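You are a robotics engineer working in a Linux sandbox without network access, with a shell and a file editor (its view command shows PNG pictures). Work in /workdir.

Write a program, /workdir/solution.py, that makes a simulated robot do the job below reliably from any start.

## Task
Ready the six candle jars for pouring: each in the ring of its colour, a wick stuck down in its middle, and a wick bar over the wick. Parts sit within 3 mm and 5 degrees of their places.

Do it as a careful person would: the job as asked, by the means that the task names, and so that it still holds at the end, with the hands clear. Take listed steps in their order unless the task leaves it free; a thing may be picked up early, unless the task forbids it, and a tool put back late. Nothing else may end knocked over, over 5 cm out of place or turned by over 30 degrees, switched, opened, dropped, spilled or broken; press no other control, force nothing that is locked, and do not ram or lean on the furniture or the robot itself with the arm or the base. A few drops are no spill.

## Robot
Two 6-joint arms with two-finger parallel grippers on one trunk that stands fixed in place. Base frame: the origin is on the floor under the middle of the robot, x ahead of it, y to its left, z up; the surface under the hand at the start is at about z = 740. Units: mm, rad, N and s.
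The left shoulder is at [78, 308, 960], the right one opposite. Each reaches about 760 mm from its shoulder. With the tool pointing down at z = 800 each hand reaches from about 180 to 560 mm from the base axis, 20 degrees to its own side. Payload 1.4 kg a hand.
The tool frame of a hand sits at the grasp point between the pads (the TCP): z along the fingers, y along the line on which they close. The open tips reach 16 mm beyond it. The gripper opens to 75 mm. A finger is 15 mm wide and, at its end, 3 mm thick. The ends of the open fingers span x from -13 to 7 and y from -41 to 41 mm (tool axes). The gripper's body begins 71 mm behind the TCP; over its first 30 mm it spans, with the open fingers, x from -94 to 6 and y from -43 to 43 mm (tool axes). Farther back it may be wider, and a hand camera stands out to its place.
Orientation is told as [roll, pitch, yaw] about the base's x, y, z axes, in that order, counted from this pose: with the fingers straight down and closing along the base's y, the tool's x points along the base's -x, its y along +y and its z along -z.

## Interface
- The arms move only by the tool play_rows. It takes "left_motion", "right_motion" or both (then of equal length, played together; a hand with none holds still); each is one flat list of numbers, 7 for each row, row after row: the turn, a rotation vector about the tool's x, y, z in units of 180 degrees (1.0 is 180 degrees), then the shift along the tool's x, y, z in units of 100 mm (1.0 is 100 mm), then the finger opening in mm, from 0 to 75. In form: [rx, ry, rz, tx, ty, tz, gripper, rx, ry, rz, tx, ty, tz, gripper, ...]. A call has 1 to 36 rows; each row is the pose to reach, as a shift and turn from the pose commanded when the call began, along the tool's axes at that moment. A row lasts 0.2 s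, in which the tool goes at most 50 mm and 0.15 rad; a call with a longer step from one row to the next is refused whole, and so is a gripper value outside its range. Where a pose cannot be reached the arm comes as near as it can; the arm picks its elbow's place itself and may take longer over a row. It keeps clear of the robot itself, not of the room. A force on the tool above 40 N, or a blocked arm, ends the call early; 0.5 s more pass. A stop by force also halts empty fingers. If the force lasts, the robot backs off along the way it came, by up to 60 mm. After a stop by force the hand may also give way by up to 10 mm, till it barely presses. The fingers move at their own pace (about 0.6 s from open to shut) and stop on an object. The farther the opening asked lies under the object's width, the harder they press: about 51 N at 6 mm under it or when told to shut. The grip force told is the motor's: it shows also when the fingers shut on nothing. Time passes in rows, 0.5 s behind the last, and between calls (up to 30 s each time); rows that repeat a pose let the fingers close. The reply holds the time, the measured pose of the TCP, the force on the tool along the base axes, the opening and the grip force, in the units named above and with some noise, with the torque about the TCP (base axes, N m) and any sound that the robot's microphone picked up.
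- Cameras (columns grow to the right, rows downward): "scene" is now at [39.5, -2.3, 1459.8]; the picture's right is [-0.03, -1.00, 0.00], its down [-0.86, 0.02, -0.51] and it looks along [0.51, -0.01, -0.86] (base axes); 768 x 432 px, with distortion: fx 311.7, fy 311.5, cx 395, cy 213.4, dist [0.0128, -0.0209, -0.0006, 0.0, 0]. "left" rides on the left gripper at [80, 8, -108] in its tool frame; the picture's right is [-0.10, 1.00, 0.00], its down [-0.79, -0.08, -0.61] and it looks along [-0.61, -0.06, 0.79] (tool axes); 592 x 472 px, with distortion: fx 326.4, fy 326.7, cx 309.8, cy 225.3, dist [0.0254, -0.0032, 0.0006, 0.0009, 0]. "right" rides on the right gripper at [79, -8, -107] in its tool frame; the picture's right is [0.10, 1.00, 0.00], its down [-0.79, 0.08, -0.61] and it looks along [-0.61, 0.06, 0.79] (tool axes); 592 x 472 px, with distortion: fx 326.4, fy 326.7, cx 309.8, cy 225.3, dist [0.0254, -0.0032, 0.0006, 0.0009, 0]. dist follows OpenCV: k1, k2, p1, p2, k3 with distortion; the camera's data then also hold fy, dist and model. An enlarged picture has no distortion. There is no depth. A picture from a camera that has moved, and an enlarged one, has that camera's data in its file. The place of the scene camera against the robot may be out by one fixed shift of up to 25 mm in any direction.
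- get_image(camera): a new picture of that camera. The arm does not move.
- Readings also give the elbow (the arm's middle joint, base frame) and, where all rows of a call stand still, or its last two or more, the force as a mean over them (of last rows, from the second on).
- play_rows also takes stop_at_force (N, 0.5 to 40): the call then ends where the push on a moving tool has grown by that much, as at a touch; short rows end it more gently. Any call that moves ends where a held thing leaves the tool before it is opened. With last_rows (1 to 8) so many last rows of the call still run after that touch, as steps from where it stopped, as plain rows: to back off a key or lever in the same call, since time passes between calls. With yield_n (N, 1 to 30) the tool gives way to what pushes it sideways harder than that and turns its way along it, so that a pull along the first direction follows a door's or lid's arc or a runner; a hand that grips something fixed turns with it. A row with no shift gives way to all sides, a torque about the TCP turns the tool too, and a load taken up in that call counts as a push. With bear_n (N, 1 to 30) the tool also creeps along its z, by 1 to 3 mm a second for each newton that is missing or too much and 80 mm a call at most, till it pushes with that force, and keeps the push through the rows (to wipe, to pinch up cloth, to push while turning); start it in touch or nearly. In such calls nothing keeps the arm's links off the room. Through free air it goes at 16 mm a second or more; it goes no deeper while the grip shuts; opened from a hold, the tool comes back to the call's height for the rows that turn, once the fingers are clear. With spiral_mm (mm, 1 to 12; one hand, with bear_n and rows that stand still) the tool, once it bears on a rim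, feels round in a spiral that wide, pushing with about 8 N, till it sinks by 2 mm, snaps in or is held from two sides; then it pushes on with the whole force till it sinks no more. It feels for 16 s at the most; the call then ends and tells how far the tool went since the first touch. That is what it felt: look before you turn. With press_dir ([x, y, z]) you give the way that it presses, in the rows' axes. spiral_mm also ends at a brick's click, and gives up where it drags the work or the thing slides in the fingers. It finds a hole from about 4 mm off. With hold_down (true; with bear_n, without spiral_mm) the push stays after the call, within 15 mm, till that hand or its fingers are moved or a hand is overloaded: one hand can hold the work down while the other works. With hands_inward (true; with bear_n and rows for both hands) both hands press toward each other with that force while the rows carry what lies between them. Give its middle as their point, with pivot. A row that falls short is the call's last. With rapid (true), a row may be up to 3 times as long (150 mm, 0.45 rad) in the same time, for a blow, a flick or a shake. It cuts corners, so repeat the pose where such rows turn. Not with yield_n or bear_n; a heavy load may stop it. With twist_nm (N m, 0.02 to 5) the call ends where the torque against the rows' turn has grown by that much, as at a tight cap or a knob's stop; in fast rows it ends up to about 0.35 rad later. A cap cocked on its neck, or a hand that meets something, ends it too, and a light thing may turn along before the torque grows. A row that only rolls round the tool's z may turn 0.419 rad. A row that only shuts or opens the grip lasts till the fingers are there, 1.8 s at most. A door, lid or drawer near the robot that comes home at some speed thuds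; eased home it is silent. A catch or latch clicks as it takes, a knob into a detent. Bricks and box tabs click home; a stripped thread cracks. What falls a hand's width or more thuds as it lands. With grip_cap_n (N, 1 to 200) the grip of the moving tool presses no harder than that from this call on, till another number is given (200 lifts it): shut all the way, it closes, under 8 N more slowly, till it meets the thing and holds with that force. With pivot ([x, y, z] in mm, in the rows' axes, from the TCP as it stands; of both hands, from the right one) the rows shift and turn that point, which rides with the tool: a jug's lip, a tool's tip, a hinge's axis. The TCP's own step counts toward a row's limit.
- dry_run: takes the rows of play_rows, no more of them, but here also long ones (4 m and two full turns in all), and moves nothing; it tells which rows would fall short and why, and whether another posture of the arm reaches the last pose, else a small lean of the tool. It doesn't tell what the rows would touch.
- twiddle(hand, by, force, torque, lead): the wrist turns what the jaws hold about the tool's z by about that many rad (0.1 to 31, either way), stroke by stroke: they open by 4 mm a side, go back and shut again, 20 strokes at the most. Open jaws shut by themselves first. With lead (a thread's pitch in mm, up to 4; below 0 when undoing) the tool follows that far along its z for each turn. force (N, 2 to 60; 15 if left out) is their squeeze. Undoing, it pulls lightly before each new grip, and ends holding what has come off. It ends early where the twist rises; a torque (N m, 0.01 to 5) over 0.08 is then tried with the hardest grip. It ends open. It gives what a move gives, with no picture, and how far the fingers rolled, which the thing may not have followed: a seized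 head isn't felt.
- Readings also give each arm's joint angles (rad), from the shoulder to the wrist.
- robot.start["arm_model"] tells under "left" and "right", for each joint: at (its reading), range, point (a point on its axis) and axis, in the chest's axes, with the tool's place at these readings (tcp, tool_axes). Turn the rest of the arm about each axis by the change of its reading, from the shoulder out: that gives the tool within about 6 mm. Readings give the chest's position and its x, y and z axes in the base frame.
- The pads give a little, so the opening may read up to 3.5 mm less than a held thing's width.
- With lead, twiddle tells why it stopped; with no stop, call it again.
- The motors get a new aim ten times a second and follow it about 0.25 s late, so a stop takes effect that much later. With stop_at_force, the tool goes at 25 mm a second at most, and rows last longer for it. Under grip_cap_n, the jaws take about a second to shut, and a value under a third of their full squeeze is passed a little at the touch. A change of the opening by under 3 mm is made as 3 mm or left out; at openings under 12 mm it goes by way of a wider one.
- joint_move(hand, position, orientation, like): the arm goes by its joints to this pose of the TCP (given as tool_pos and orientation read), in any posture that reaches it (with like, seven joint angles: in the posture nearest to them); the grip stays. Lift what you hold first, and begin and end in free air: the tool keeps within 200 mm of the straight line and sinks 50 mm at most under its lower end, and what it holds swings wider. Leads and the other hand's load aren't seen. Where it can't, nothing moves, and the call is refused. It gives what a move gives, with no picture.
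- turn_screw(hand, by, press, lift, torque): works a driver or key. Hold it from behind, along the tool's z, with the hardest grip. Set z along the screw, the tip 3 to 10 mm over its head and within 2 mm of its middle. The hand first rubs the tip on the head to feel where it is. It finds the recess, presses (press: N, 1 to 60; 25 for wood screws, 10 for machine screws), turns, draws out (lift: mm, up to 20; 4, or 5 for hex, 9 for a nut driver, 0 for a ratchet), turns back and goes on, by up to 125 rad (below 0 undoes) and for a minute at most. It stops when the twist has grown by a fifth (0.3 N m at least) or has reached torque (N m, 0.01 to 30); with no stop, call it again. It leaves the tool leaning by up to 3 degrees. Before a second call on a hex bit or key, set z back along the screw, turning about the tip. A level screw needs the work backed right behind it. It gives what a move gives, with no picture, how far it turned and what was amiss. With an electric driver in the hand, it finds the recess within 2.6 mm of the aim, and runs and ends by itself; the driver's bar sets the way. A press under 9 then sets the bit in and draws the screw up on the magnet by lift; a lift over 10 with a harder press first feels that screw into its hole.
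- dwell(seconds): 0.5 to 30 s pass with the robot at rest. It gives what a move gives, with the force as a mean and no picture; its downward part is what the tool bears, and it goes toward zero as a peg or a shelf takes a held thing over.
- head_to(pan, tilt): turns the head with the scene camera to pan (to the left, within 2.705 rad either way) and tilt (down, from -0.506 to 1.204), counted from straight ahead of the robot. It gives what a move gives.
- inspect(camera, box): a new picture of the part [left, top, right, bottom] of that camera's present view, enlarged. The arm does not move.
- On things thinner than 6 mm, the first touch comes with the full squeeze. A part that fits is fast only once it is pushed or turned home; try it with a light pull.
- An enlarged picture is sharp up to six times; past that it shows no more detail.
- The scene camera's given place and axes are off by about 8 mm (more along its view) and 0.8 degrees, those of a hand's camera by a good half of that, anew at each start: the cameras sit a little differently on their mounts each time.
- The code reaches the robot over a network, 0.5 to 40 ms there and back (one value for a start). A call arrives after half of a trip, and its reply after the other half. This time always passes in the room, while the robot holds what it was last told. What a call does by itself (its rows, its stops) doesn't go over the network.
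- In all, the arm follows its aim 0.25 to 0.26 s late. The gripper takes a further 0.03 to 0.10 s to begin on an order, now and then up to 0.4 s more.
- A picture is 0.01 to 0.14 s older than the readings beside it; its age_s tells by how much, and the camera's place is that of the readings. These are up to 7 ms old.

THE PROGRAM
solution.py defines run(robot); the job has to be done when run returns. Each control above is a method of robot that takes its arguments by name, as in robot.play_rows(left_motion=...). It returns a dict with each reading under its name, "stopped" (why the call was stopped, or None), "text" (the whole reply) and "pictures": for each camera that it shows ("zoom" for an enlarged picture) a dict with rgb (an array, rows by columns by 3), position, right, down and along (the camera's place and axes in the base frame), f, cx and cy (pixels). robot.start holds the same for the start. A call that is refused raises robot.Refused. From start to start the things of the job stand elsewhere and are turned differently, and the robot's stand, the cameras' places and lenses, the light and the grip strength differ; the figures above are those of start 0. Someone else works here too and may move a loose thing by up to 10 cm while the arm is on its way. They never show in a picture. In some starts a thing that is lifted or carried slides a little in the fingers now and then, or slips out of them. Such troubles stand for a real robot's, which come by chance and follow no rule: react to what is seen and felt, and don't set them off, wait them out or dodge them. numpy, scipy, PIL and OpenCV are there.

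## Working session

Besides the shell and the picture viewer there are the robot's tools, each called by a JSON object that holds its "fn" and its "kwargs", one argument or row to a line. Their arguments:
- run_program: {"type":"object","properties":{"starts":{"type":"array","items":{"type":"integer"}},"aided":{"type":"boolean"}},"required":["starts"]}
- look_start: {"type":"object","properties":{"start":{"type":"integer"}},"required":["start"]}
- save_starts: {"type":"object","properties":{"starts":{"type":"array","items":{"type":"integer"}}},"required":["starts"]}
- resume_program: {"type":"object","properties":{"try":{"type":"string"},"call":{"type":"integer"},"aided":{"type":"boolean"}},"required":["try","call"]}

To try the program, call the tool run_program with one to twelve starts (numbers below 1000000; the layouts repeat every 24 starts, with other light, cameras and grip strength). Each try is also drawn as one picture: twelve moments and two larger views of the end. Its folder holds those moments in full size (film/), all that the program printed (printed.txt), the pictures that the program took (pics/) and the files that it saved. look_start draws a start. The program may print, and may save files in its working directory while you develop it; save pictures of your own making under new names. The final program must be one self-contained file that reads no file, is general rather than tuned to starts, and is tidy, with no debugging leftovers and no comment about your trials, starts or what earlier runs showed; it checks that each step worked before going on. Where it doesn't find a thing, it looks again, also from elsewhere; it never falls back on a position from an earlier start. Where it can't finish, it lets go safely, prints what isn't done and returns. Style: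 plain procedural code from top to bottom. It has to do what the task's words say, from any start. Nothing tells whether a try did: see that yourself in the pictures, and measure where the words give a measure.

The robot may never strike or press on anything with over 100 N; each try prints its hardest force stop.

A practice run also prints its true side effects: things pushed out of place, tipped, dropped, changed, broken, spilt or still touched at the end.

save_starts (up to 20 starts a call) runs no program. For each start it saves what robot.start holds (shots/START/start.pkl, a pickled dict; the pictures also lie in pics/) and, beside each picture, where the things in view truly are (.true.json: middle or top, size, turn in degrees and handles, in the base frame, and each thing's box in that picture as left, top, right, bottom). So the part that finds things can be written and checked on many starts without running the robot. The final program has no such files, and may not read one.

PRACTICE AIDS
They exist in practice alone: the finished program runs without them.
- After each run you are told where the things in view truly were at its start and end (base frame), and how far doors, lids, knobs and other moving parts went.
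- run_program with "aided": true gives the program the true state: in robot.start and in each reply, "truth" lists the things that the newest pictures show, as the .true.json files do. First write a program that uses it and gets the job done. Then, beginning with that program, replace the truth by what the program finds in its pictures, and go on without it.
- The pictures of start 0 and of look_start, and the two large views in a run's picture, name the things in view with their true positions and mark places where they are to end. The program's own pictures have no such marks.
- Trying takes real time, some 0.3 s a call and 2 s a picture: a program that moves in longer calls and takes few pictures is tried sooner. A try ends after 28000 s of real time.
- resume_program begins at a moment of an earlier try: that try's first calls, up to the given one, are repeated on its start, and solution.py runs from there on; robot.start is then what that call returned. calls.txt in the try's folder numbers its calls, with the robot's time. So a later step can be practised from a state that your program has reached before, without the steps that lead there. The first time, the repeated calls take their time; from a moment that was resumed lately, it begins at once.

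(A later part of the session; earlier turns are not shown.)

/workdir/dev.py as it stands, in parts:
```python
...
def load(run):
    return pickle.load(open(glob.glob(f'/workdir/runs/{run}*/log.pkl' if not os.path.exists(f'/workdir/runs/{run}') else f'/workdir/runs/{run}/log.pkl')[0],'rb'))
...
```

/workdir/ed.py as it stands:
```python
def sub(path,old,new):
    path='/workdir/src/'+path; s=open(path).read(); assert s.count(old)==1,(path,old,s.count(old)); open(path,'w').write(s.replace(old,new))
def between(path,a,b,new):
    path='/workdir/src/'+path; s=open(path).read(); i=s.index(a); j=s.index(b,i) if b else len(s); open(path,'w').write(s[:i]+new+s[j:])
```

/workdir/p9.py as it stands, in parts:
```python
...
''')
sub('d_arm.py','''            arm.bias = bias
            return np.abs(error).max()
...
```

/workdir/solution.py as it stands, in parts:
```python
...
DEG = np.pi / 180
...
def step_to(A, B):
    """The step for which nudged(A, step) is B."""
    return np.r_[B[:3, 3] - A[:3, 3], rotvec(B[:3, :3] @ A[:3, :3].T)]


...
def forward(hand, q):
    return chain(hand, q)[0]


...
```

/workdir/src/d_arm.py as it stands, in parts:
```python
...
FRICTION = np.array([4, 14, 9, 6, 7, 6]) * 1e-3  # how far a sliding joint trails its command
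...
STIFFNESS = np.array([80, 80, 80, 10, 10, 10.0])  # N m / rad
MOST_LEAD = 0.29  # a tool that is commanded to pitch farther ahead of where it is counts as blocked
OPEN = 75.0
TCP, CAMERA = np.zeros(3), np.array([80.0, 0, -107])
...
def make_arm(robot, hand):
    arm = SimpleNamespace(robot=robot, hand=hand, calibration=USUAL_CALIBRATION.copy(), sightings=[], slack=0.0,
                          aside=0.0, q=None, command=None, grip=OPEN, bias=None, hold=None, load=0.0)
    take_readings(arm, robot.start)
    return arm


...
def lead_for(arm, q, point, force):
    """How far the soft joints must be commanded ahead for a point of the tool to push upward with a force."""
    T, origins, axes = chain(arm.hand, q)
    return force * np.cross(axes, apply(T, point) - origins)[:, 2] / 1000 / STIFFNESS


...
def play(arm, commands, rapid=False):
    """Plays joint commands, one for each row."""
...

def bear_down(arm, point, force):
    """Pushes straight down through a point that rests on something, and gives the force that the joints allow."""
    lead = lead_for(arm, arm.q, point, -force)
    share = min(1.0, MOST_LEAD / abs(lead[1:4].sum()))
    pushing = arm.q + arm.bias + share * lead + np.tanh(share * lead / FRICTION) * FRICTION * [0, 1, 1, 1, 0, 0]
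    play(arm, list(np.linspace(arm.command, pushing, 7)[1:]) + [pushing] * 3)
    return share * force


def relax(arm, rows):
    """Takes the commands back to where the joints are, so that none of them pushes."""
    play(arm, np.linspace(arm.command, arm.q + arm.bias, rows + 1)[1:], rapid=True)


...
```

```bash
cd /workdir && cat src/f_plan.py; ls; ls -d */ | tail -30
```

```text
# ---------------------------------------------------------------- planning
# A hold tells how a hand has a part: how far the fingers are tilted, and for a bar how far off its
# middle they are. A stance is a pose of the tool for picking up or setting down with such a hold.

TILTS = np.array([5, 15, 25, 33, 40, 46, 51, 56, 62, 68]) * DEG
RIGHTING_TILTS = np.array([-39, -34, 5, 25, 40, 51, 56]) * DEG  # some are a quarter turn apart
GRIP_HEIGHT = {"jar": 42.0, "wick": 70.0, "bar": 19.5}
HIGH_GRIP = 11.0  # fingers that are tilted most take a jar higher, so that the camera clears the table
THICKNESS = {"jar": 2 * JAR_FLANK[1], "wick": 2 * WICK_RADIUS, "bar": 2 * BAR_HALF[1]}
PICK_OPENING = {"jar": OPEN, "wick": 28.0, "bar": 38.0}
RELEASE_OPENING = {"jar": 68.0, "wick": 16.0, "bar": 27.0}
PICK_LIFT = {"jar": 48.0, "wick": 42.0, "bar": 42.0}
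PLACE_LIFT = {"jar": 45.0, "wick": 64.0, "bar": 44.0}
DETOUR = {"jar": 15.0, "wick": 60.0, "bar": 15.0}
FLAT_VIEW = {"jar": 0.0, "wick": 8.0, "bar": 45.0}  # what it costs when the camera sees a seat almost edge-on
SEAT_ROOM = {"jar": 36.0, "wick": 28.0, "bar": 42.0}
AWKWARD = 25.0  # the cost of a pick above which a bar is first turned
PINCH, PINCH_HEIGHT = np.array([1.5, 0, 12.0]), 80.0  # where the fingertips hold a wick's end to press it down
PRESS_OPENING, PRESS_LIFT = 18.0, 30.0
SAFE_GAP = 14.0
SWELLING = np.array([0, 0, 0, 0, 0, 8.0, 0, 18.0])  # added to low obstacles that the hand travels over


def is_done(scene, kind, ring):
    return any(thing.ring == ring and thing.good for thing in of_kind(scene, kind))


def own_body(arm):
    """The arm's foot and its half of the robot's stand."""
    T = base_error(arm.hand, arm.calibration)
    return [column(T @ pose(shoulder(arm.hand)), 1020.0, thickness=60.0),
            column(T @ pose([0, 210 * SIDE[arm.hand], 0]), 860.0, (158, 210))]


def room(scene):
    """The fixed obstacles. Beyond the things of the job there may be walls, so that counts as blocked."""
    y = [thing.pose[1, 3] for thing in scene.things]
    left, right = max(y + [330]) + 120, min(y + [-330]) - 120
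    far = max([thing.pose[0, 3] for thing in scene.things] + [760]) + 65
    walls = [column(pose([500, side, 0]), TALL, (500, 100)) for side in (left + 100, right - 100)]
    walls.append(column(pose([far + 100, 0, 0]), TALL, (100, 1000)))
    return floors(scene) + scene.poster + walls + [c for arm in scene.arms for c in own_body(arm)]


def obstacles(scene, *without):
    things = [thing for thing in scene.things if not any(thing is other for other in without)]
    return np.array(room(scene) + [c for thing in things for c in columns_of(thing.kind, thing.pose)])


def strain(q):
    """How awkward a posture is: a nearly straight arm and a bent wrist make the tool unsteady."""
    bend = elbow_bend(q) / DEG
    stretch = np.maximum(0.0, np.array([42, 30, 25]) - bend) ** 2 @ [0.02, 0.04, 0.4]
    return stretch + (q[4] / 0.6) ** 2 + (q[5] / 1.3) ** 2


def stance_cost(arm, tool, lift, widths, columns):
    """The cost of coming straight down to this pose with the fingers at these widths; infinite if that won't do."""
    q, above = joints_for(arm, tool), joints_for(arm, shifted(tool, lift * EZ))
    if not (within_limits(q, 0.1) and within_limits(above, 0.1)):
        return np.inf
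    body = apply(tool, hand_skin(arm.hand, widths[0])[1])
    body_gap = min(clearance(columns, body), body[:, 2].min() - TABLE)
    if body_gap < 5:
        return np.inf
    finger_gap = min(clearance(columns, apply(tool, hand_skin(arm.hand, width)[0]), 10.0) for width in widths)
    if finger_gap < 2.5:
        return np.inf
    return (strain(q) + strain(above)) / 2 + (20 - body_gap) ** 2 / 16 + (10 - finger_gap) ** 2 / 10


def ways_round(arm, kind, T, purpose):
    """The ways in which the hand can stand at a part: offset along it, yaw, roll, and what that costs."""
    outward = heading(T[:3, 3] - shoulder(arm.hand))
    if kind != "bar":
        ways = [(0, outward + swing * DEG, 0, 0) for swing in (0, 15, -15, 30, -30, 50, -50, 70, -70, 90, -90)]
        return ways + [(7, outward, 0, 10), (11, outward, 0, 25)] * (kind == "jar")
    along = outward + wrap(heading(T[:3, 0]) - outward, np.pi)
    ends = (along, along - np.copysign(np.pi, along - outward))
    if purpose == "turn":
        return [(offset, yaw + askew * DEG, 0, (offset / 12) ** 2) for askew in (55, -55, 40, -40, 25, -25)
                for offset in (0, 14, 28, 40) if offset + abs(askew) < 70 for yaw in ends]
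    if purpose == "pick":
        return [(offset, yaw, 0, (offset / 12) ** 2) for offset in (4, 12, 20, 30, 40) for yaw in ends]
    return [(offset, yaw, np.copysign(roll, wrap(outward - yaw)) * DEG, (roll / 3.5) ** 2)
            for offset in (4, 12, 20) for yaw in ends for roll in (0, 4, 7, 10, 12, 14)]


def tried_before(scene, tool):
    """What it costs that the tool has had setbacks in this pose."""
    return 8 * sum(np.all(np.abs(tool - other)[:3] < [0.2, 0.2, 0.2, 12]) for other in scene.setbacks)


def stances(scene, arm, kind, T, purpose, columns):
    """For each hold, the best stance in which this arm can pick, place or turn a part at T."""
    lift = (PLACE_LIFT if purpose == "place" else PICK_LIFT)[kind]
    opening = {"pick": PICK_OPENING[kind], "place": RELEASE_OPENING[kind], "turn": OPEN}[purpose]
    best = {}
    for offset, yaw, roll, extra in ways_round(arm, kind, T, purpose):
        for tilt in TILTS:
            part = pose(T[:3, 3], rz(yaw) @ rx(roll))
            height = GRIP_HEIGHT[kind] + HIGH_GRIP * (kind == "jar" and tilt > 65 * DEG)
            tool = part @ pose([-offset, 0, height], tool_axes(0, tilt))
            hold, least = (arm.hand, tilt, offset), extra + (tilt / 0.5) ** 2 + tried_before(scene, tool)
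            if purpose == "place" and tilt > 42 * DEG:
                least += FLAT_VIEW[kind]
            bound = best[hold].cost if hold in best else np.inf
            if least + strain(joints_for(arm, tool)) < bound:
                cost = least + stance_cost(arm, tool, lift, (opening, THICKNESS[kind]), columns)
                if cost < bound:
                    best[hold] = SimpleNamespace(arm=arm, hold=hold, part=part, tool=tool, lift=lift, opening=opening,
                                                 cost=cost)
    return best


def all_stances(scene, kind, T, purpose, without):
    """The stances of both arms, as if one thing were not there. A wick that goes through the bar is no obstacle."""
    wicks = of_kind(scene, "wick") if kind == "bar" else []
    columns = obstacles(scene, without, *(wick for wick in wicks if np.linalg.norm((wick.pose - T)[:2, 3]) < 10))
    return {hold: stance for arm in scene.arms
            for hold, stance in stances(scene, arm, kind, T, purpose, columns).items()}


def ways_to_right(arm, T, tilt):
    """The yaws of the hand at a jar that is being stood up, each with the jar's axes against it and what that costs.

    A lying jar is taken across, even a little askew, or end to end by fingers that reach past its middle.
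    """
    if not is_lying(T):
        axes = rz(np.pi / 2) @ rx(np.pi * (not is_standing(T)))
        return [(way[1], axes, 0) for way in ways_round(arm, "jar", T, "place")]
    x, y, _ = np.eye(3)
    ways = [(y, end * x, askew, abs(askew) / 2) for end in (1, -1) for askew in (0, 20, -20)]
    ways += [(x, end * y, 0, 10) for end in (1, -1) if tilt > 45 * DEG]
    return [(heading(T[:3, 2]) - heading(axis) + askew * DEG, np.c_[side, np.cross(axis, side), axis], extra)
            for side, axis, askew, extra in ways]


def righting_stances(scene, jar, T):
    """For each hold, the best stance for a jar at T that is being stood up."""
    columns, best, lift = obstacles(scene, jar), {}, PLACE_LIFT["jar"]
    for arm, tilt in product(scene.arms, RIGHTING_TILTS):
        for yaw, axes, extra in ways_to_right(arm, T, tilt):
            endwise = round(abs(axes[1, 2]))
            grasp = (JAR_HEIGHT / 2 if endwise else GRIP_HEIGHT["jar"]) * EZ
            part = pose(apply(T, grasp), rz(yaw) @ axes) @ pose(-grasp)
            tool = pose(apply(T, grasp), tool_axes(yaw, tilt)) @ pose(14 * endwise * EZ)
            hold = (arm.hand, *np.round(part[:3, 2] @ tool[:3, :3], 2), endwise * tilt)
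            cost = extra + stance_cost(arm, tool, lift, (OPEN, THICKNESS["jar"]), columns) + tried_before(scene, tool)
            if cost < (best[hold].cost if hold in best else np.inf):
                best[hold] = SimpleNamespace(arm=arm, hold=hold, part=part, tool=tool, lift=lift, opening=OPEN,
                                             cost=cost)
    return best


def ways_to_take(scene, thing):
    """The stances for picking a thing up; a bar comes off its wick the way that it went on."""
    if not is_standing(thing.pose):
        return righting_stances(scene, thing, thing.pose)
    on_wick = thing.kind == "bar" and thing.ring is not None
    return all_stances(scene, thing.kind, thing.pose, "place" if on_wick else "pick", thing)


def pinch_pose(T, R):
    """The pose of the tool, turned to R, in which the fingertips are at the end of a wick at T."""
    return pose(apply(T, PINCH_HEIGHT * EZ), R) @ pose(-PINCH)


def press_stance(scene, wick):
    """The best stance for pinching a seated wick's end. At some tilts, levelling the wrist would shift the pinch."""
    columns, found = obstacles(scene, wick), []
    for arm, tilt in product(scene.arms, TILTS[np.abs(TILTS - 15 * DEG) > 5 * DEG]):
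        for _, yaw, _, _ in ways_round(arm, "wick", wick.pose, "press"):
            tool = pinch_pose(wick.pose, tool_axes(yaw, tilt))
            cost = stance_cost(arm, tool, PRESS_LIFT, (PRESS_OPENING, THICKNESS["wick"]), columns)
            cost += (tilt / 0.5) ** 2 + (joints_for(arm, tool)[4] / 0.15) ** 2 + tried_before(scene, tool)
            if cost < np.inf:
                found.append(SimpleNamespace(arm=arm, tool=tool, lift=PRESS_LIFT, opening=PRESS_OPENING, cost=cost))
    return cheapest(found)


def side_stance(scene, arm, T, sight):
    """The best posture from which the hand's camera sees a seated wick at T from across a line of sight."""
    rng, rough = np.random.default_rng(0), []
    outward = heading(T[:3, 3] - shoulder(arm.hand))
    for swing, tilt, spin, ahead, aside, distance in rng.uniform([-1, 0, -1.8, -0.4, -0.45, 170],
                                                                 [1, 1.1, 1.8, -0.15, 0.45, 250], (2500, 6)):
        R = tool_axes(outward + swing, tilt) @ rz(spin)
        ray = R @ unit(np.array([ahead, aside, 1]))
        across = np.cross(unit(ray * [1, 1, 0]), sight)[2]
        if abs(across) > 0.8 and 30 * DEG < np.arcsin(-ray[2]) < 58 * DEG:
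            tool = pose(apply(T, JAR_HEIGHT * EZ) - distance * ray - R @ CAMERA, R)
            rough.append(SimpleNamespace(tool=tool, q=joints_for(arm, tool), cost=60 / across ** 2 + distance / 20))
    rough = sorted((way for way in rough if within_limits(way.q, 0.1)), key=lambda way: way.cost + strain(way.q))[:25]
    for way in rough:
        way.cost += stance_cost(arm, way.tool, 0, [arm.grip], obstacles(scene) + SWELLING)
    return cheapest(way for way in rough if way.cost < np.inf)


def cheapest(options):
    return min(filter(None, options), key=lambda option: option.cost, default=None)


def least_cost(stances):
    return min((stance.cost for stance in stances.values()), default=np.inf)


def carry(thing, picks, places, ring=None, extra=0.0):
    """The best way to take a thing from one of these stances to another with the same hold."""
    return cheapest(SimpleNamespace(thing=thing, pick=picks[hold], place=places[hold], ring=ring,
                                    cost=picks[hold].cost + places[hold].cost + extra)
                    for hold in picks if hold in places)


def free_spots(scene, thing):
    """Places on the bare table, with room around them, those first that both arms reach well."""
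    places = grid((270, -330), (520, 331), 20.0, TABLE)
    gaps = plan_distances(obstacles(scene, thing), places).min(0)
    order = np.argsort(np.linalg.norm(places[:, :2] - [350, 0], axis=1) - 3 * np.minimum(gaps, 80))
    spots = []
    for place in places[order][gaps[order] > 45]:
        if all(np.linalg.norm(place - other) > 80 for other in spots):
            spots.append(place)
    yaws = (0, 40, -40) if thing.kind == "bar" else (0,)
    return [pose(place, rz(yaw * DEG)) for place in spots[:8] for yaw in yaws]


def ways_to_leave(scene, thing):
    """For each free spot, the stances for setting a thing down there."""
    return [all_stances(scene, thing.kind, spot, "pick", thing) for spot in free_spots(scene, thing)]


def carry_by_stages(scene, thing, picks, places):
    """The first half of a carry that sets the thing down on the way, to take it anew."""
    options = []
    for there in ways_to_leave(scene, thing):
        onward = carry(thing, there, places)
        options.append(onward and carry(thing, picks, there, extra=onward.cost + DETOUR[thing.kind]))
    return cheapest(options)


def stand_up(scene, jar):
    """The best move toward standing a fallen jar on a free spot; it may first have to be laid another way round."""
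    picks, spots = ways_to_take(scene, jar), free_spots(scene, jar)
    standing = [righting_stances(scene, jar, spot) for spot in spots]
    options = [carry(jar, picks, there) for there in standing]
    for spot, yaw in product(spots[:5], range(0, 360, 45)):
        laid = righting_stances(scene, jar, spot @ pose(R=rz(yaw * DEG)) @ pose([0, JAR_HEIGHT / 2, 0]) @ ON_SIDE)
        onward = cheapest(carry(jar, laid, there) for there in standing)
        options.append(onward and carry(jar, picks, laid, extra=onward.cost + DETOUR["jar"]))
    return cheapest(options)


def swing_stance(scene, thing):
    """The best stance from which the shut fingers can push the nearer end of a bar round toward the robot."""
    columns, found, lift = obstacles(scene, thing), [], PICK_LIFT["bar"]
    for arm, tilt in product(scene.arms, TILTS):
        outward = unit((thing.pose[:3, 3] - shoulder(arm.hand)) * [1, 1, 0])
        along = -np.sign(thing.pose[:3, 0] @ outward) * thing.pose[:3, 0]
        across = unit(outward - (outward @ along) * along)
        start = thing.pose[:3, 3] + (BAR_HALF[0] + 9) * along - 9 * across + (GRIP_HEIGHT["bar"] - 1) * EZ
        tool, stroke = pose(start, tool_axes(heading(start - shoulder(arm.hand)), tilt)), -38 * along - 30 * across
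        cost = sum(stance_cost(arm, shifted(tool, share * stroke), lift, [0], columns) for share in (0, 1))
        part = pose(thing.pose[:3, 3] - 15 * along, rz(heading(along - across)))
        if cost < np.inf and abs(along @ outward) < 0.7:
            found.append(SimpleNamespace(arm=arm, hold=None, part=part, tool=tool, lift=lift, opening=0, stroke=stroke,
                                         cost=cost + tried_before(scene, tool)))
    return cheapest(found)


def turn_handy(scene, thing):
    """The best way to make a bar easy to take: by closing the fingers on it askew or, failing that, by a push."""
    pinches = sorted(all_stances(scene, "bar", thing.pose, "turn", thing).values(), key=lambda way: way.cost)
    options = []
    for stance in pinches[:8] or filter(None, [swing_stance(scene, thing)]):
        then = least_cost(all_stances(scene, "bar", stance.part, "pick", thing))
        cost = stance.cost + min(then, 200)
        options.append(SimpleNamespace(thing=thing, pick=stance, place=None, ring=None, cost=cost))
    return cheapest(options)


def in_the_way(scene, kind, ring):
    """The uppermost thing that is on or near a seat, other than the parts that belong under it."""
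    centre, below = seat(scene, kind, ring)[None, :3, 3], KINDS[:KINDS.index(kind)]
    things = [thing for thing in scene.things if not (thing.ring == ring and thing.kind in below)
              and plan_distances(columns_of(thing.kind, thing.pose), centre).min() < SEAT_ROOM[kind]]
    return max(things, key=lambda thing: KINDS.index(thing.kind), default=None)


def clear_away(scene, thing):
    picks = ways_to_take(scene, thing)
    return cheapest(carry(thing, picks, there) for there in ways_to_leave(scene, thing))


def move_to(scene, kind, ring, things, picks):
    """The best move toward seating one of these things, which can be picked from these stances, at a ring."""
    there = in_the_way(scene, kind, ring)
    if there and (there.kind != kind or ring not in there.rings):
        return clear_away(scene, there)
    places = all_stances(scene, kind, seat(scene, kind, ring), "place", there)
    suited = [(thing, stances) for thing, stances in zip(things, picks)
              if thing is there or (not there and thing.ring is None and ring in thing.rings)]
    move = cheapest(carry(thing, stances, places, ring) for thing, stances in suited)
    if places and (move is None or (move.cost > least_cost(places) + DETOUR[kind] + 8 and not there)):
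        easiest = sorted((pair for pair in suited if pair[1]), key=lambda pair: least_cost(pair[1]))[:2]
        move = cheapest([move] + [carry_by_stages(scene, thing, stances, places) for thing, stances in easiest])
    return move


def fetch_early(scene, thing):
    """A move toward bringing out a loose part if it would be hard to get at once the board is full, else None."""
    if apply(inv(scene.board), thing.pose[:3, 3])[0] < 0:
        return None
    full = [make_thing(kind, seat(scene, kind, ring), ring) for kind in KINDS[:2] for ring in range(len(RINGS))]
    later = SimpleNamespace(**{**vars(scene), "things": scene.things + full})
    now = least_cost(ways_to_take(scene, thing))
    if least_cost(ways_to_take(later, thing)) < max(AWKWARD / 2, now + 6):
        return None
    handier = turn_handy(scene, thing) if thing.kind == "bar" and now > AWKWARD else None
    return handier if handier and handier.cost < now else clear_away(scene, thing)


def preparing_move(scene):
    """What comes before the next jar is seated: standing up a fallen jar, or fetching a part from behind the board."""
    loose = sorted((thing for thing in scene.things if thing.ring is None), key=lambda thing: -lean(thing.pose))
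    moves = ((fetch_early if is_standing(thing.pose) else stand_up)(scene, thing) for thing in loose)
    return next(filter(None, moves), None)


def open_rings(scene, kind):
    """The rings at which a part of this kind comes next."""
    return [ring for ring in range(len(RINGS)) if not is_done(scene, kind, ring)
            and all(is_done(scene, other, ring) for other in KINDS[:KINDS.index(kind)])]


def next_move(scene, kind):
    """The best move toward seating one more part of this kind, the far row first; None if there is none."""
    rings = open_rings(scene, kind)
    things = [thing for thing in of_kind(scene, kind) if rings and not thing.good]
    picks = [ways_to_take(scene, thing) for thing in things]
    move = next(filter(None, (move_to(scene, kind, ring, things, picks) for ring in rings)), None)
    if kind == "bar" and (move is None or move.pick.cost > AWKWARD and move.thing.ring is None):
        handier = cheapest(turn_handy(scene, thing) for thing, stances in zip(things, picks)
                           if thing.ring is None and least_cost(stances) > AWKWARD)
        if handier and (move is None or handier.cost < move.pick.cost):
            return handier
    return move


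def raised(q, angle):
    """The posture with the shoulder raised, and the wrist keeping the tool's tilt as far as it can."""
    return np.clip(q + [0, -angle, 0, angle, 0, 0], Q_MIN, Q_MAX - 0.02)


def route(arm, goal, columns, load):
    """A joint path to goal, no higher than it must be to keep the hand and its load clear."""
    points, options = np.vstack([*hand_skin(arm.hand, arm.grip), load]), []
    swollen = columns + np.outer(columns[:, -1] < 1000, SWELLING)

    def least_gap(a, b, columns):
        placed = (apply(tool_pose(arm, q), points) for q in np.linspace(a, b, int(np.abs(b - a).max() / 0.02) + 2))
        return min(min(clearance(columns, at, SAFE_GAP), at[:, 2].min() - TABLE) for at in placed)

    for height in np.arange(0, 330, 25):
        up, over = (raised(q, max(0.0, TABLE + 75 + height - tool_pose(arm, q)[2, 3]) / 400) for q in (arm.q, goal))
        short = SAFE_GAP - least_gap(up, over, swollen)
        for end, top in ((arm.q, up), (goal, over)):
            short += max(0.0, least_gap(end, end, columns) - least_gap(end, top, columns) - 2)
        options.append((short, height, [up, over, goal]))
        if short <= 0:
            break
    return min(options, key=lambda option: option[:2])[2]


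_resume.py
acc.py
an1.py
an2.py
an3.py
base.py
bond.py
build.py
cals.pkl
dev.py
devrun.py
devtools.py
ed.py
exp1.py
exp10.py
exp11.py
exp12.py
exp13.py
exp14.py
exp15.py
exp16.py
exp16h.py
exp17.py
exp17h.py
exp18.py
exp19.py
exp19h.py
exp2.py
exp20.py
exp21.py
exp22.py
exp22a.py
exp23.py
exp24.py
exp25.py
exp26.py
exp27.py
exp27h.py
exp28.py
exp28h.py
exp29.py
exp3.py
exp4.py
exp5.py
exp6.py
exp7.py
exp8.py
exp9.py
firsts.pkl
firsts2.pkl
kin.py
lint.py
mkfirsts.py
mont.py
p1.py
p2.py
p3.py
p4.py
p5.py
p6.py
p7.py
p8.py
p9.py
pics
rows048.pkl
rows049.pkl
rows053.pkl
rows054.pkl
rows055.pkl
rows108.pkl
rows117.pkl
rows121.pkl
runs
shots
solution.py
src
src_019
src_020
src_022
src_046
src_048
src_049
src_052
src_053
src_056
src_057
start0
state.py
summ.py
t0.py
t1.py
t10.py
t100.py
t101.py
t102.py
t103.py
t104.py
t105.py
t106.py
t107.py
t108.py
t109.py
t11.py
t110.py
t111.py
t112.py
t113.py
t114.py
t115.py
t116.py
t117.py
t118.py
t119.py
t12.py
t120.py
t121.py
t122.py
t123.py
t13.py
t14.py
t15.py
t16.py
t17.py
t18.py
t19.py
t2.py
t20.py
t21.py
t22.py
t23.py
t24.py
t25.py
t26.py
t27.py
t28.py
t29.py
t3.py
t30.py
t31.py
t32.py
t33.py
t34.py
t35.py
t36.py
t37.py
t38.py
t39.py
t4.py
t40.py
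t41.py
t42.py
t43.py
t44.py
t45.py
t46.py
t47.py
t48.py
t49.py
t5.py
t50.py
t51.py
t52.py
t53.py
t54.py
t55.py
t56.py
t57.py
t58.py
t59.py
t6.py
t60.py
t61.py
t62.py
t63.py
t64.py
t65.py
t66.py
t67.py
t68.py
t69.py
t7.py
t70.py
t71.py
t72.py
t73.py
t74.py
t75.py
t76.py
t77.py
t78.py
t79.py
t8.py
t80.py
t81.py
t82.py
t83.py
t84.py
t85.py
t86.py
t87.py
t88.py
t89.py
t9.py
t90.py
t91.py
t92.py
t93.py
t94.py
t95.py
t96.py
t97.py
t98.py
t99.py
tools.py
v
pics/
runs/
shots/
src/
src_019/
src_020/
src_022/
src_046/
src_048/
src_049/
src_052/
src_053/
src_056/
src_057/
start0/
v/
```

```bash
cd /workdir && python3 - <<'E'
from ed import *
sub('d_arm.py','''MOST_LEAD = 0.29  # a tool that is commanded to pitch farther ahead of where it is counts as blocked
''','''MOST_LEAD = np.array([110.0, 0.315])  # a tool that trails its command by a greater shift or turn counts as blocked
''')
between('d_arm.py','def bear_down(','def relax(','''def push_command(arm, point, force):
    """The joint command under which a point that rests on something pushes straight down with a force."""
    lead = lead_for(arm, arm.q, point, -force)
    return arm.q + arm.bias + lead + np.tanh(lead / FRICTION) * FRICTION * [0, 1, 1, 1, 0, 0]


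def bear_down(arm, point, force):
    """Pushes down through a point, and gives the force that the joints allow. A stop makes later pushes gentler."""
    here, most = forward(arm.hand, arm.q), MOST_LEAD * max(0.84, 1 - 0.04 * arm.stopped_pushes)
    for force in force * np.arange(1, 0.3, -0.01):
        pushing = push_command(arm, point, force)
        if np.all(np.linalg.norm(step_to(here, forward(arm.hand, pushing)).reshape(2, 3), axis=1) < most):
            break
    try:
        play(arm, list(np.linspace(arm.command, pushing, 7)[1:]) + [pushing] * 3)
    except Trouble:
        arm.stopped_pushes += 1
        raise
    return force


''')
sub('d_arm.py','''aside=0.0, q=None, command=None, grip=OPEN, bias=None, hold=None, load=0.0)''','''aside=0.0, q=None, command=None, grip=OPEN, bias=None, hold=None, load=0.0, stopped_pushes=0)''')
E
python3 build.py final && python3 lint.py | grep -v "unused local"; awk 'length>120' solution.py; cat t123.py | head -60; ls runs | tail -5; ls runs/057* | head -20
```

```text
2216 lines
unused: ['run']
long lines: []
from dev import *
R=[]
for run in sorted(glob.glob('runs/056_*')+glob.glob('runs/053_start5[24]')):
    L=load(run[5:]); prev={}
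    for e in L:
        if e[0]!='play': continue
        hand,t,cmd,q=e[1:5]; q0=prev.get(hand,q); prev[hand]=q
        d=np.linalg.norm(step_to(forward(hand,q),forward(hand,cmd)).reshape(2,3),axis=1)
        d0=np.linalg.norm(step_to(forward(hand,q0),forward(hand,cmd)).reshape(2,3),axis=1)
        if d[1]>0.2:
            R.append((*d0,*d,bool(e[7])))
R=np.array(R); ok=R[:,4]==0
print(R[~ok]); print(np.percentile(R[ok,0]-R[ok,2],[0,1,5,50,95,100]),np.percentile(R[ok,1]-R[ok,3],[0,1,5,50,95,100]))
print(np.sort(R[ok,0])[-25:].round(1), np.sort(R[ok,1])[-10:].round(3)); print(np.percentile(R[ok,0],[10,25,50,75,90]))
057_start107
057_start96
057_start97
057_start98
057_start99
runs/057_start100:
calls.txt
film
film.png
pics
printed.txt
solution.py

runs/057_start101:
calls.txt
film
film.png
pics
printed.txt
solution.py

runs/057_start102:
calls.txt
film
film.png
```

```bash
cd /workdir && head -30 dev.py; cat > t124.py <<'E'
from dev import *
import solution as S
from types import SimpleNamespace
R=[]
for run in sorted(glob.glob('runs/056_*')+glob.glob('runs/053_start5[24]')):
    L=load(run[5:]); prev={}
    for e in L:
        if e[0]!='play': continue
        hand,t,cmd,q=e[1:5]; q0=prev.get(hand,q); prev[hand]=q
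        d=np.linalg.norm(step_to(forward(hand,q),forward(hand,cmd)).reshape(2,3),axis=1)
        d0=np.linalg.norm(step_to(forward(hand,q0),forward(hand,cmd)).reshape(2,3),axis=1)
        if d[1]>0.15:
            arm=SimpleNamespace(hand=hand,q=q0,bias=S.USUAL_BIAS,stopped_pushes=0,command=q0)
            got={}
            def play(arm,c): got['c']=c[-1]
            S.play=play
            T=forward(hand,q0)
            pt=S.PINCH-S.PINCH_HEIGHT*T[2,:3]
            f=S.bear_down(arm,pt,15.0)
            lead=S.lead_for(arm,q0,pt,-15.0); old=15*min(1,0.29/abs(lead[1:4].sum()))
            n=np.linalg.norm(step_to(T,forward(hand,got['c'])).reshape(2,3),axis=1)
            R.append((*d0,old,f,*n,e[5][2],np.arccos(-T[2,2])/DEG))
R=np.array(R); np.set_printoptions(suppress=True,precision=2,linewidth=150)
print(len(R)); print(R[np.argsort(R[:,3])][:25]); print(np.percentile(R[:,3],[0,10,25,50,75,100]))
E
python3 t124.py
```

```text
import glob,json,pickle,time,sys,os
def source(): return ''.join(open(f).read() for f in sorted(glob.glob('/workdir/src/[a-z]_*.py')))
exec(compile(source(),'sol','exec'))
np.set_printoptions(precision=2,suppress=True,linewidth=190)
def loadpic(path):
    p=json.load(open(path+'.json')); p['rgb']=cv2.imread(path+'.png')[:,:,::-1].copy(); return p
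def draw(view,items,scale=2,crop=None,raw=None):
    im=(view.rgb if raw is None else raw).clip(0,255).astype(np.uint8)[:,:,::-1].copy()
    im[view.masked>0]=im[view.masked>0]//2+np.uint8([60,0,0])
    im=cv2.resize(im,None,fx=scale,fy=scale,interpolation=cv2.INTER_CUBIC); allp=[]
    for it in items:
        kind,T=it[:2]; hid=view.masked if len(it)<3 or it[2] is None else view.masked|it[2]
        l,t=visible_outline(view,kind,T,hid)
        if not len(l): continue
        px,n=image_outline(view,apply(T,l),t@T[:3,:3].T); o=edge_offsets(view,px,n,1.5); allp.append(px)
        for p,k in zip((px+.5)*scale-.5,o): cv2.circle(im,tuple(int(v*16) for v in p),20,(0,255,0) if abs(k)<1 else (0,0,255),-1,cv2.LINE_AA,4)
    if crop and allp:
        a=np.vstack(allp); lo=np.maximum(0,(a.min(0)-crop)*scale).astype(int); hi=((a.max(0)+crop)*scale).astype(int); im=im[lo[1]:hi[1],lo[0]:hi[0]]
    return im
def sheet(ims,out,cols,w,h=None):
    h=h or int(w*.8); cells=[]
    for im in ims:
        lab=None
        if isinstance(im,tuple): im,lab=im
        s=min(w/im.shape[1],h/im.shape[0]); m=cv2.resize(im,None,fx=s,fy=s,interpolation=cv2.INTER_AREA)[:h,:w]
        c=np.zeros((h,w,3),np.uint8); c[:m.shape[0],:m.shape[1]]=m
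        if lab: cv2.putText(c,lab,(3,14),0,.5,(0,0,0),3); cv2.putText(c,lab,(3,14),0,.5,(0,255,255),1)
        cells.append(c)
    while len(cells)%cols: cells.append(np.zeros((h,w,3),np.uint8))
    cv2.imwrite(out,np.vstack([np.hstack(cells[i:i+cols]) for i in range(0,len(cells),cols)]))
211
[[101.65   0.28  10.72  10.2  109.22   0.3   11.6   45.09]
 [100.49   0.27  10.72  10.2  109.23   0.3   10.9   45.04]
 [ 99.55   0.27  10.68  10.2  109.52   0.3   10.6   45.3 ]
 [ 70.23   0.18  10.82  10.35 109.74   0.3    7.6   44.57]
 [ 67.91   0.18  10.83  10.35 109.57   0.3    8.4   44.46]
 [101.65   0.28  10.81  10.35 109.52   0.3   10.9   44.61]
 [ 68.81   0.18  10.84  10.35 109.48   0.3    8.6   44.4 ]
 [ 69.59   0.19  10.94  10.5  109.76   0.31   9.5   43.96]
 [ 67.22   0.18  11.33  10.8  108.89   0.3    8.3   41.42]
 [ 99.79   0.27  11.19  10.8  109.92   0.31  10.8   42.11]
 [ 99.96   0.28  11.28  10.8  108.92   0.3   11.    41.82]
 [ 98.44   0.27  11.24  10.8  109.18   0.31  11.4   41.9 ]
 [ 65.66   0.18  11.4   10.95 109.25   0.31   7.3   41.13]
 [ 67.11   0.18  11.41  10.95 109.19   0.31   9.    41.17]
 [ 99.41   0.28  11.41  10.95 109.05   0.31  12.    41.15]
 [ 66.15   0.18  11.52  11.1  109.62   0.31   7.1   40.65]
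 [ 98.43   0.28  11.48  11.1  109.02   0.31  11.5   41.18]
 [ 64.77   0.18  11.62  11.25 109.26   0.31   9.    40.55]
 [ 99.47   0.28  11.6   11.25 109.37   0.31  11.8   40.5 ]
 [ 97.58   0.28  11.62  11.25 109.08   0.31  11.1   40.45]
 [ 63.05   0.17  11.81  11.4  108.94   0.31   8.9   39.64]
 [ 65.16   0.18  11.77  11.4  109.39   0.31   8.4   39.74]
 [ 98.05   0.27  12.02  11.55 109.03   0.31  10.    38.51]
 [ 99.93   0.27  11.94  11.55 109.63   0.31  11.6   38.77]
 [ 99.34   0.27  11.89  11.55 109.99   0.31  10.7   39.05]]
[10.2  11.4  13.05 15.   15.   15.  ]
```

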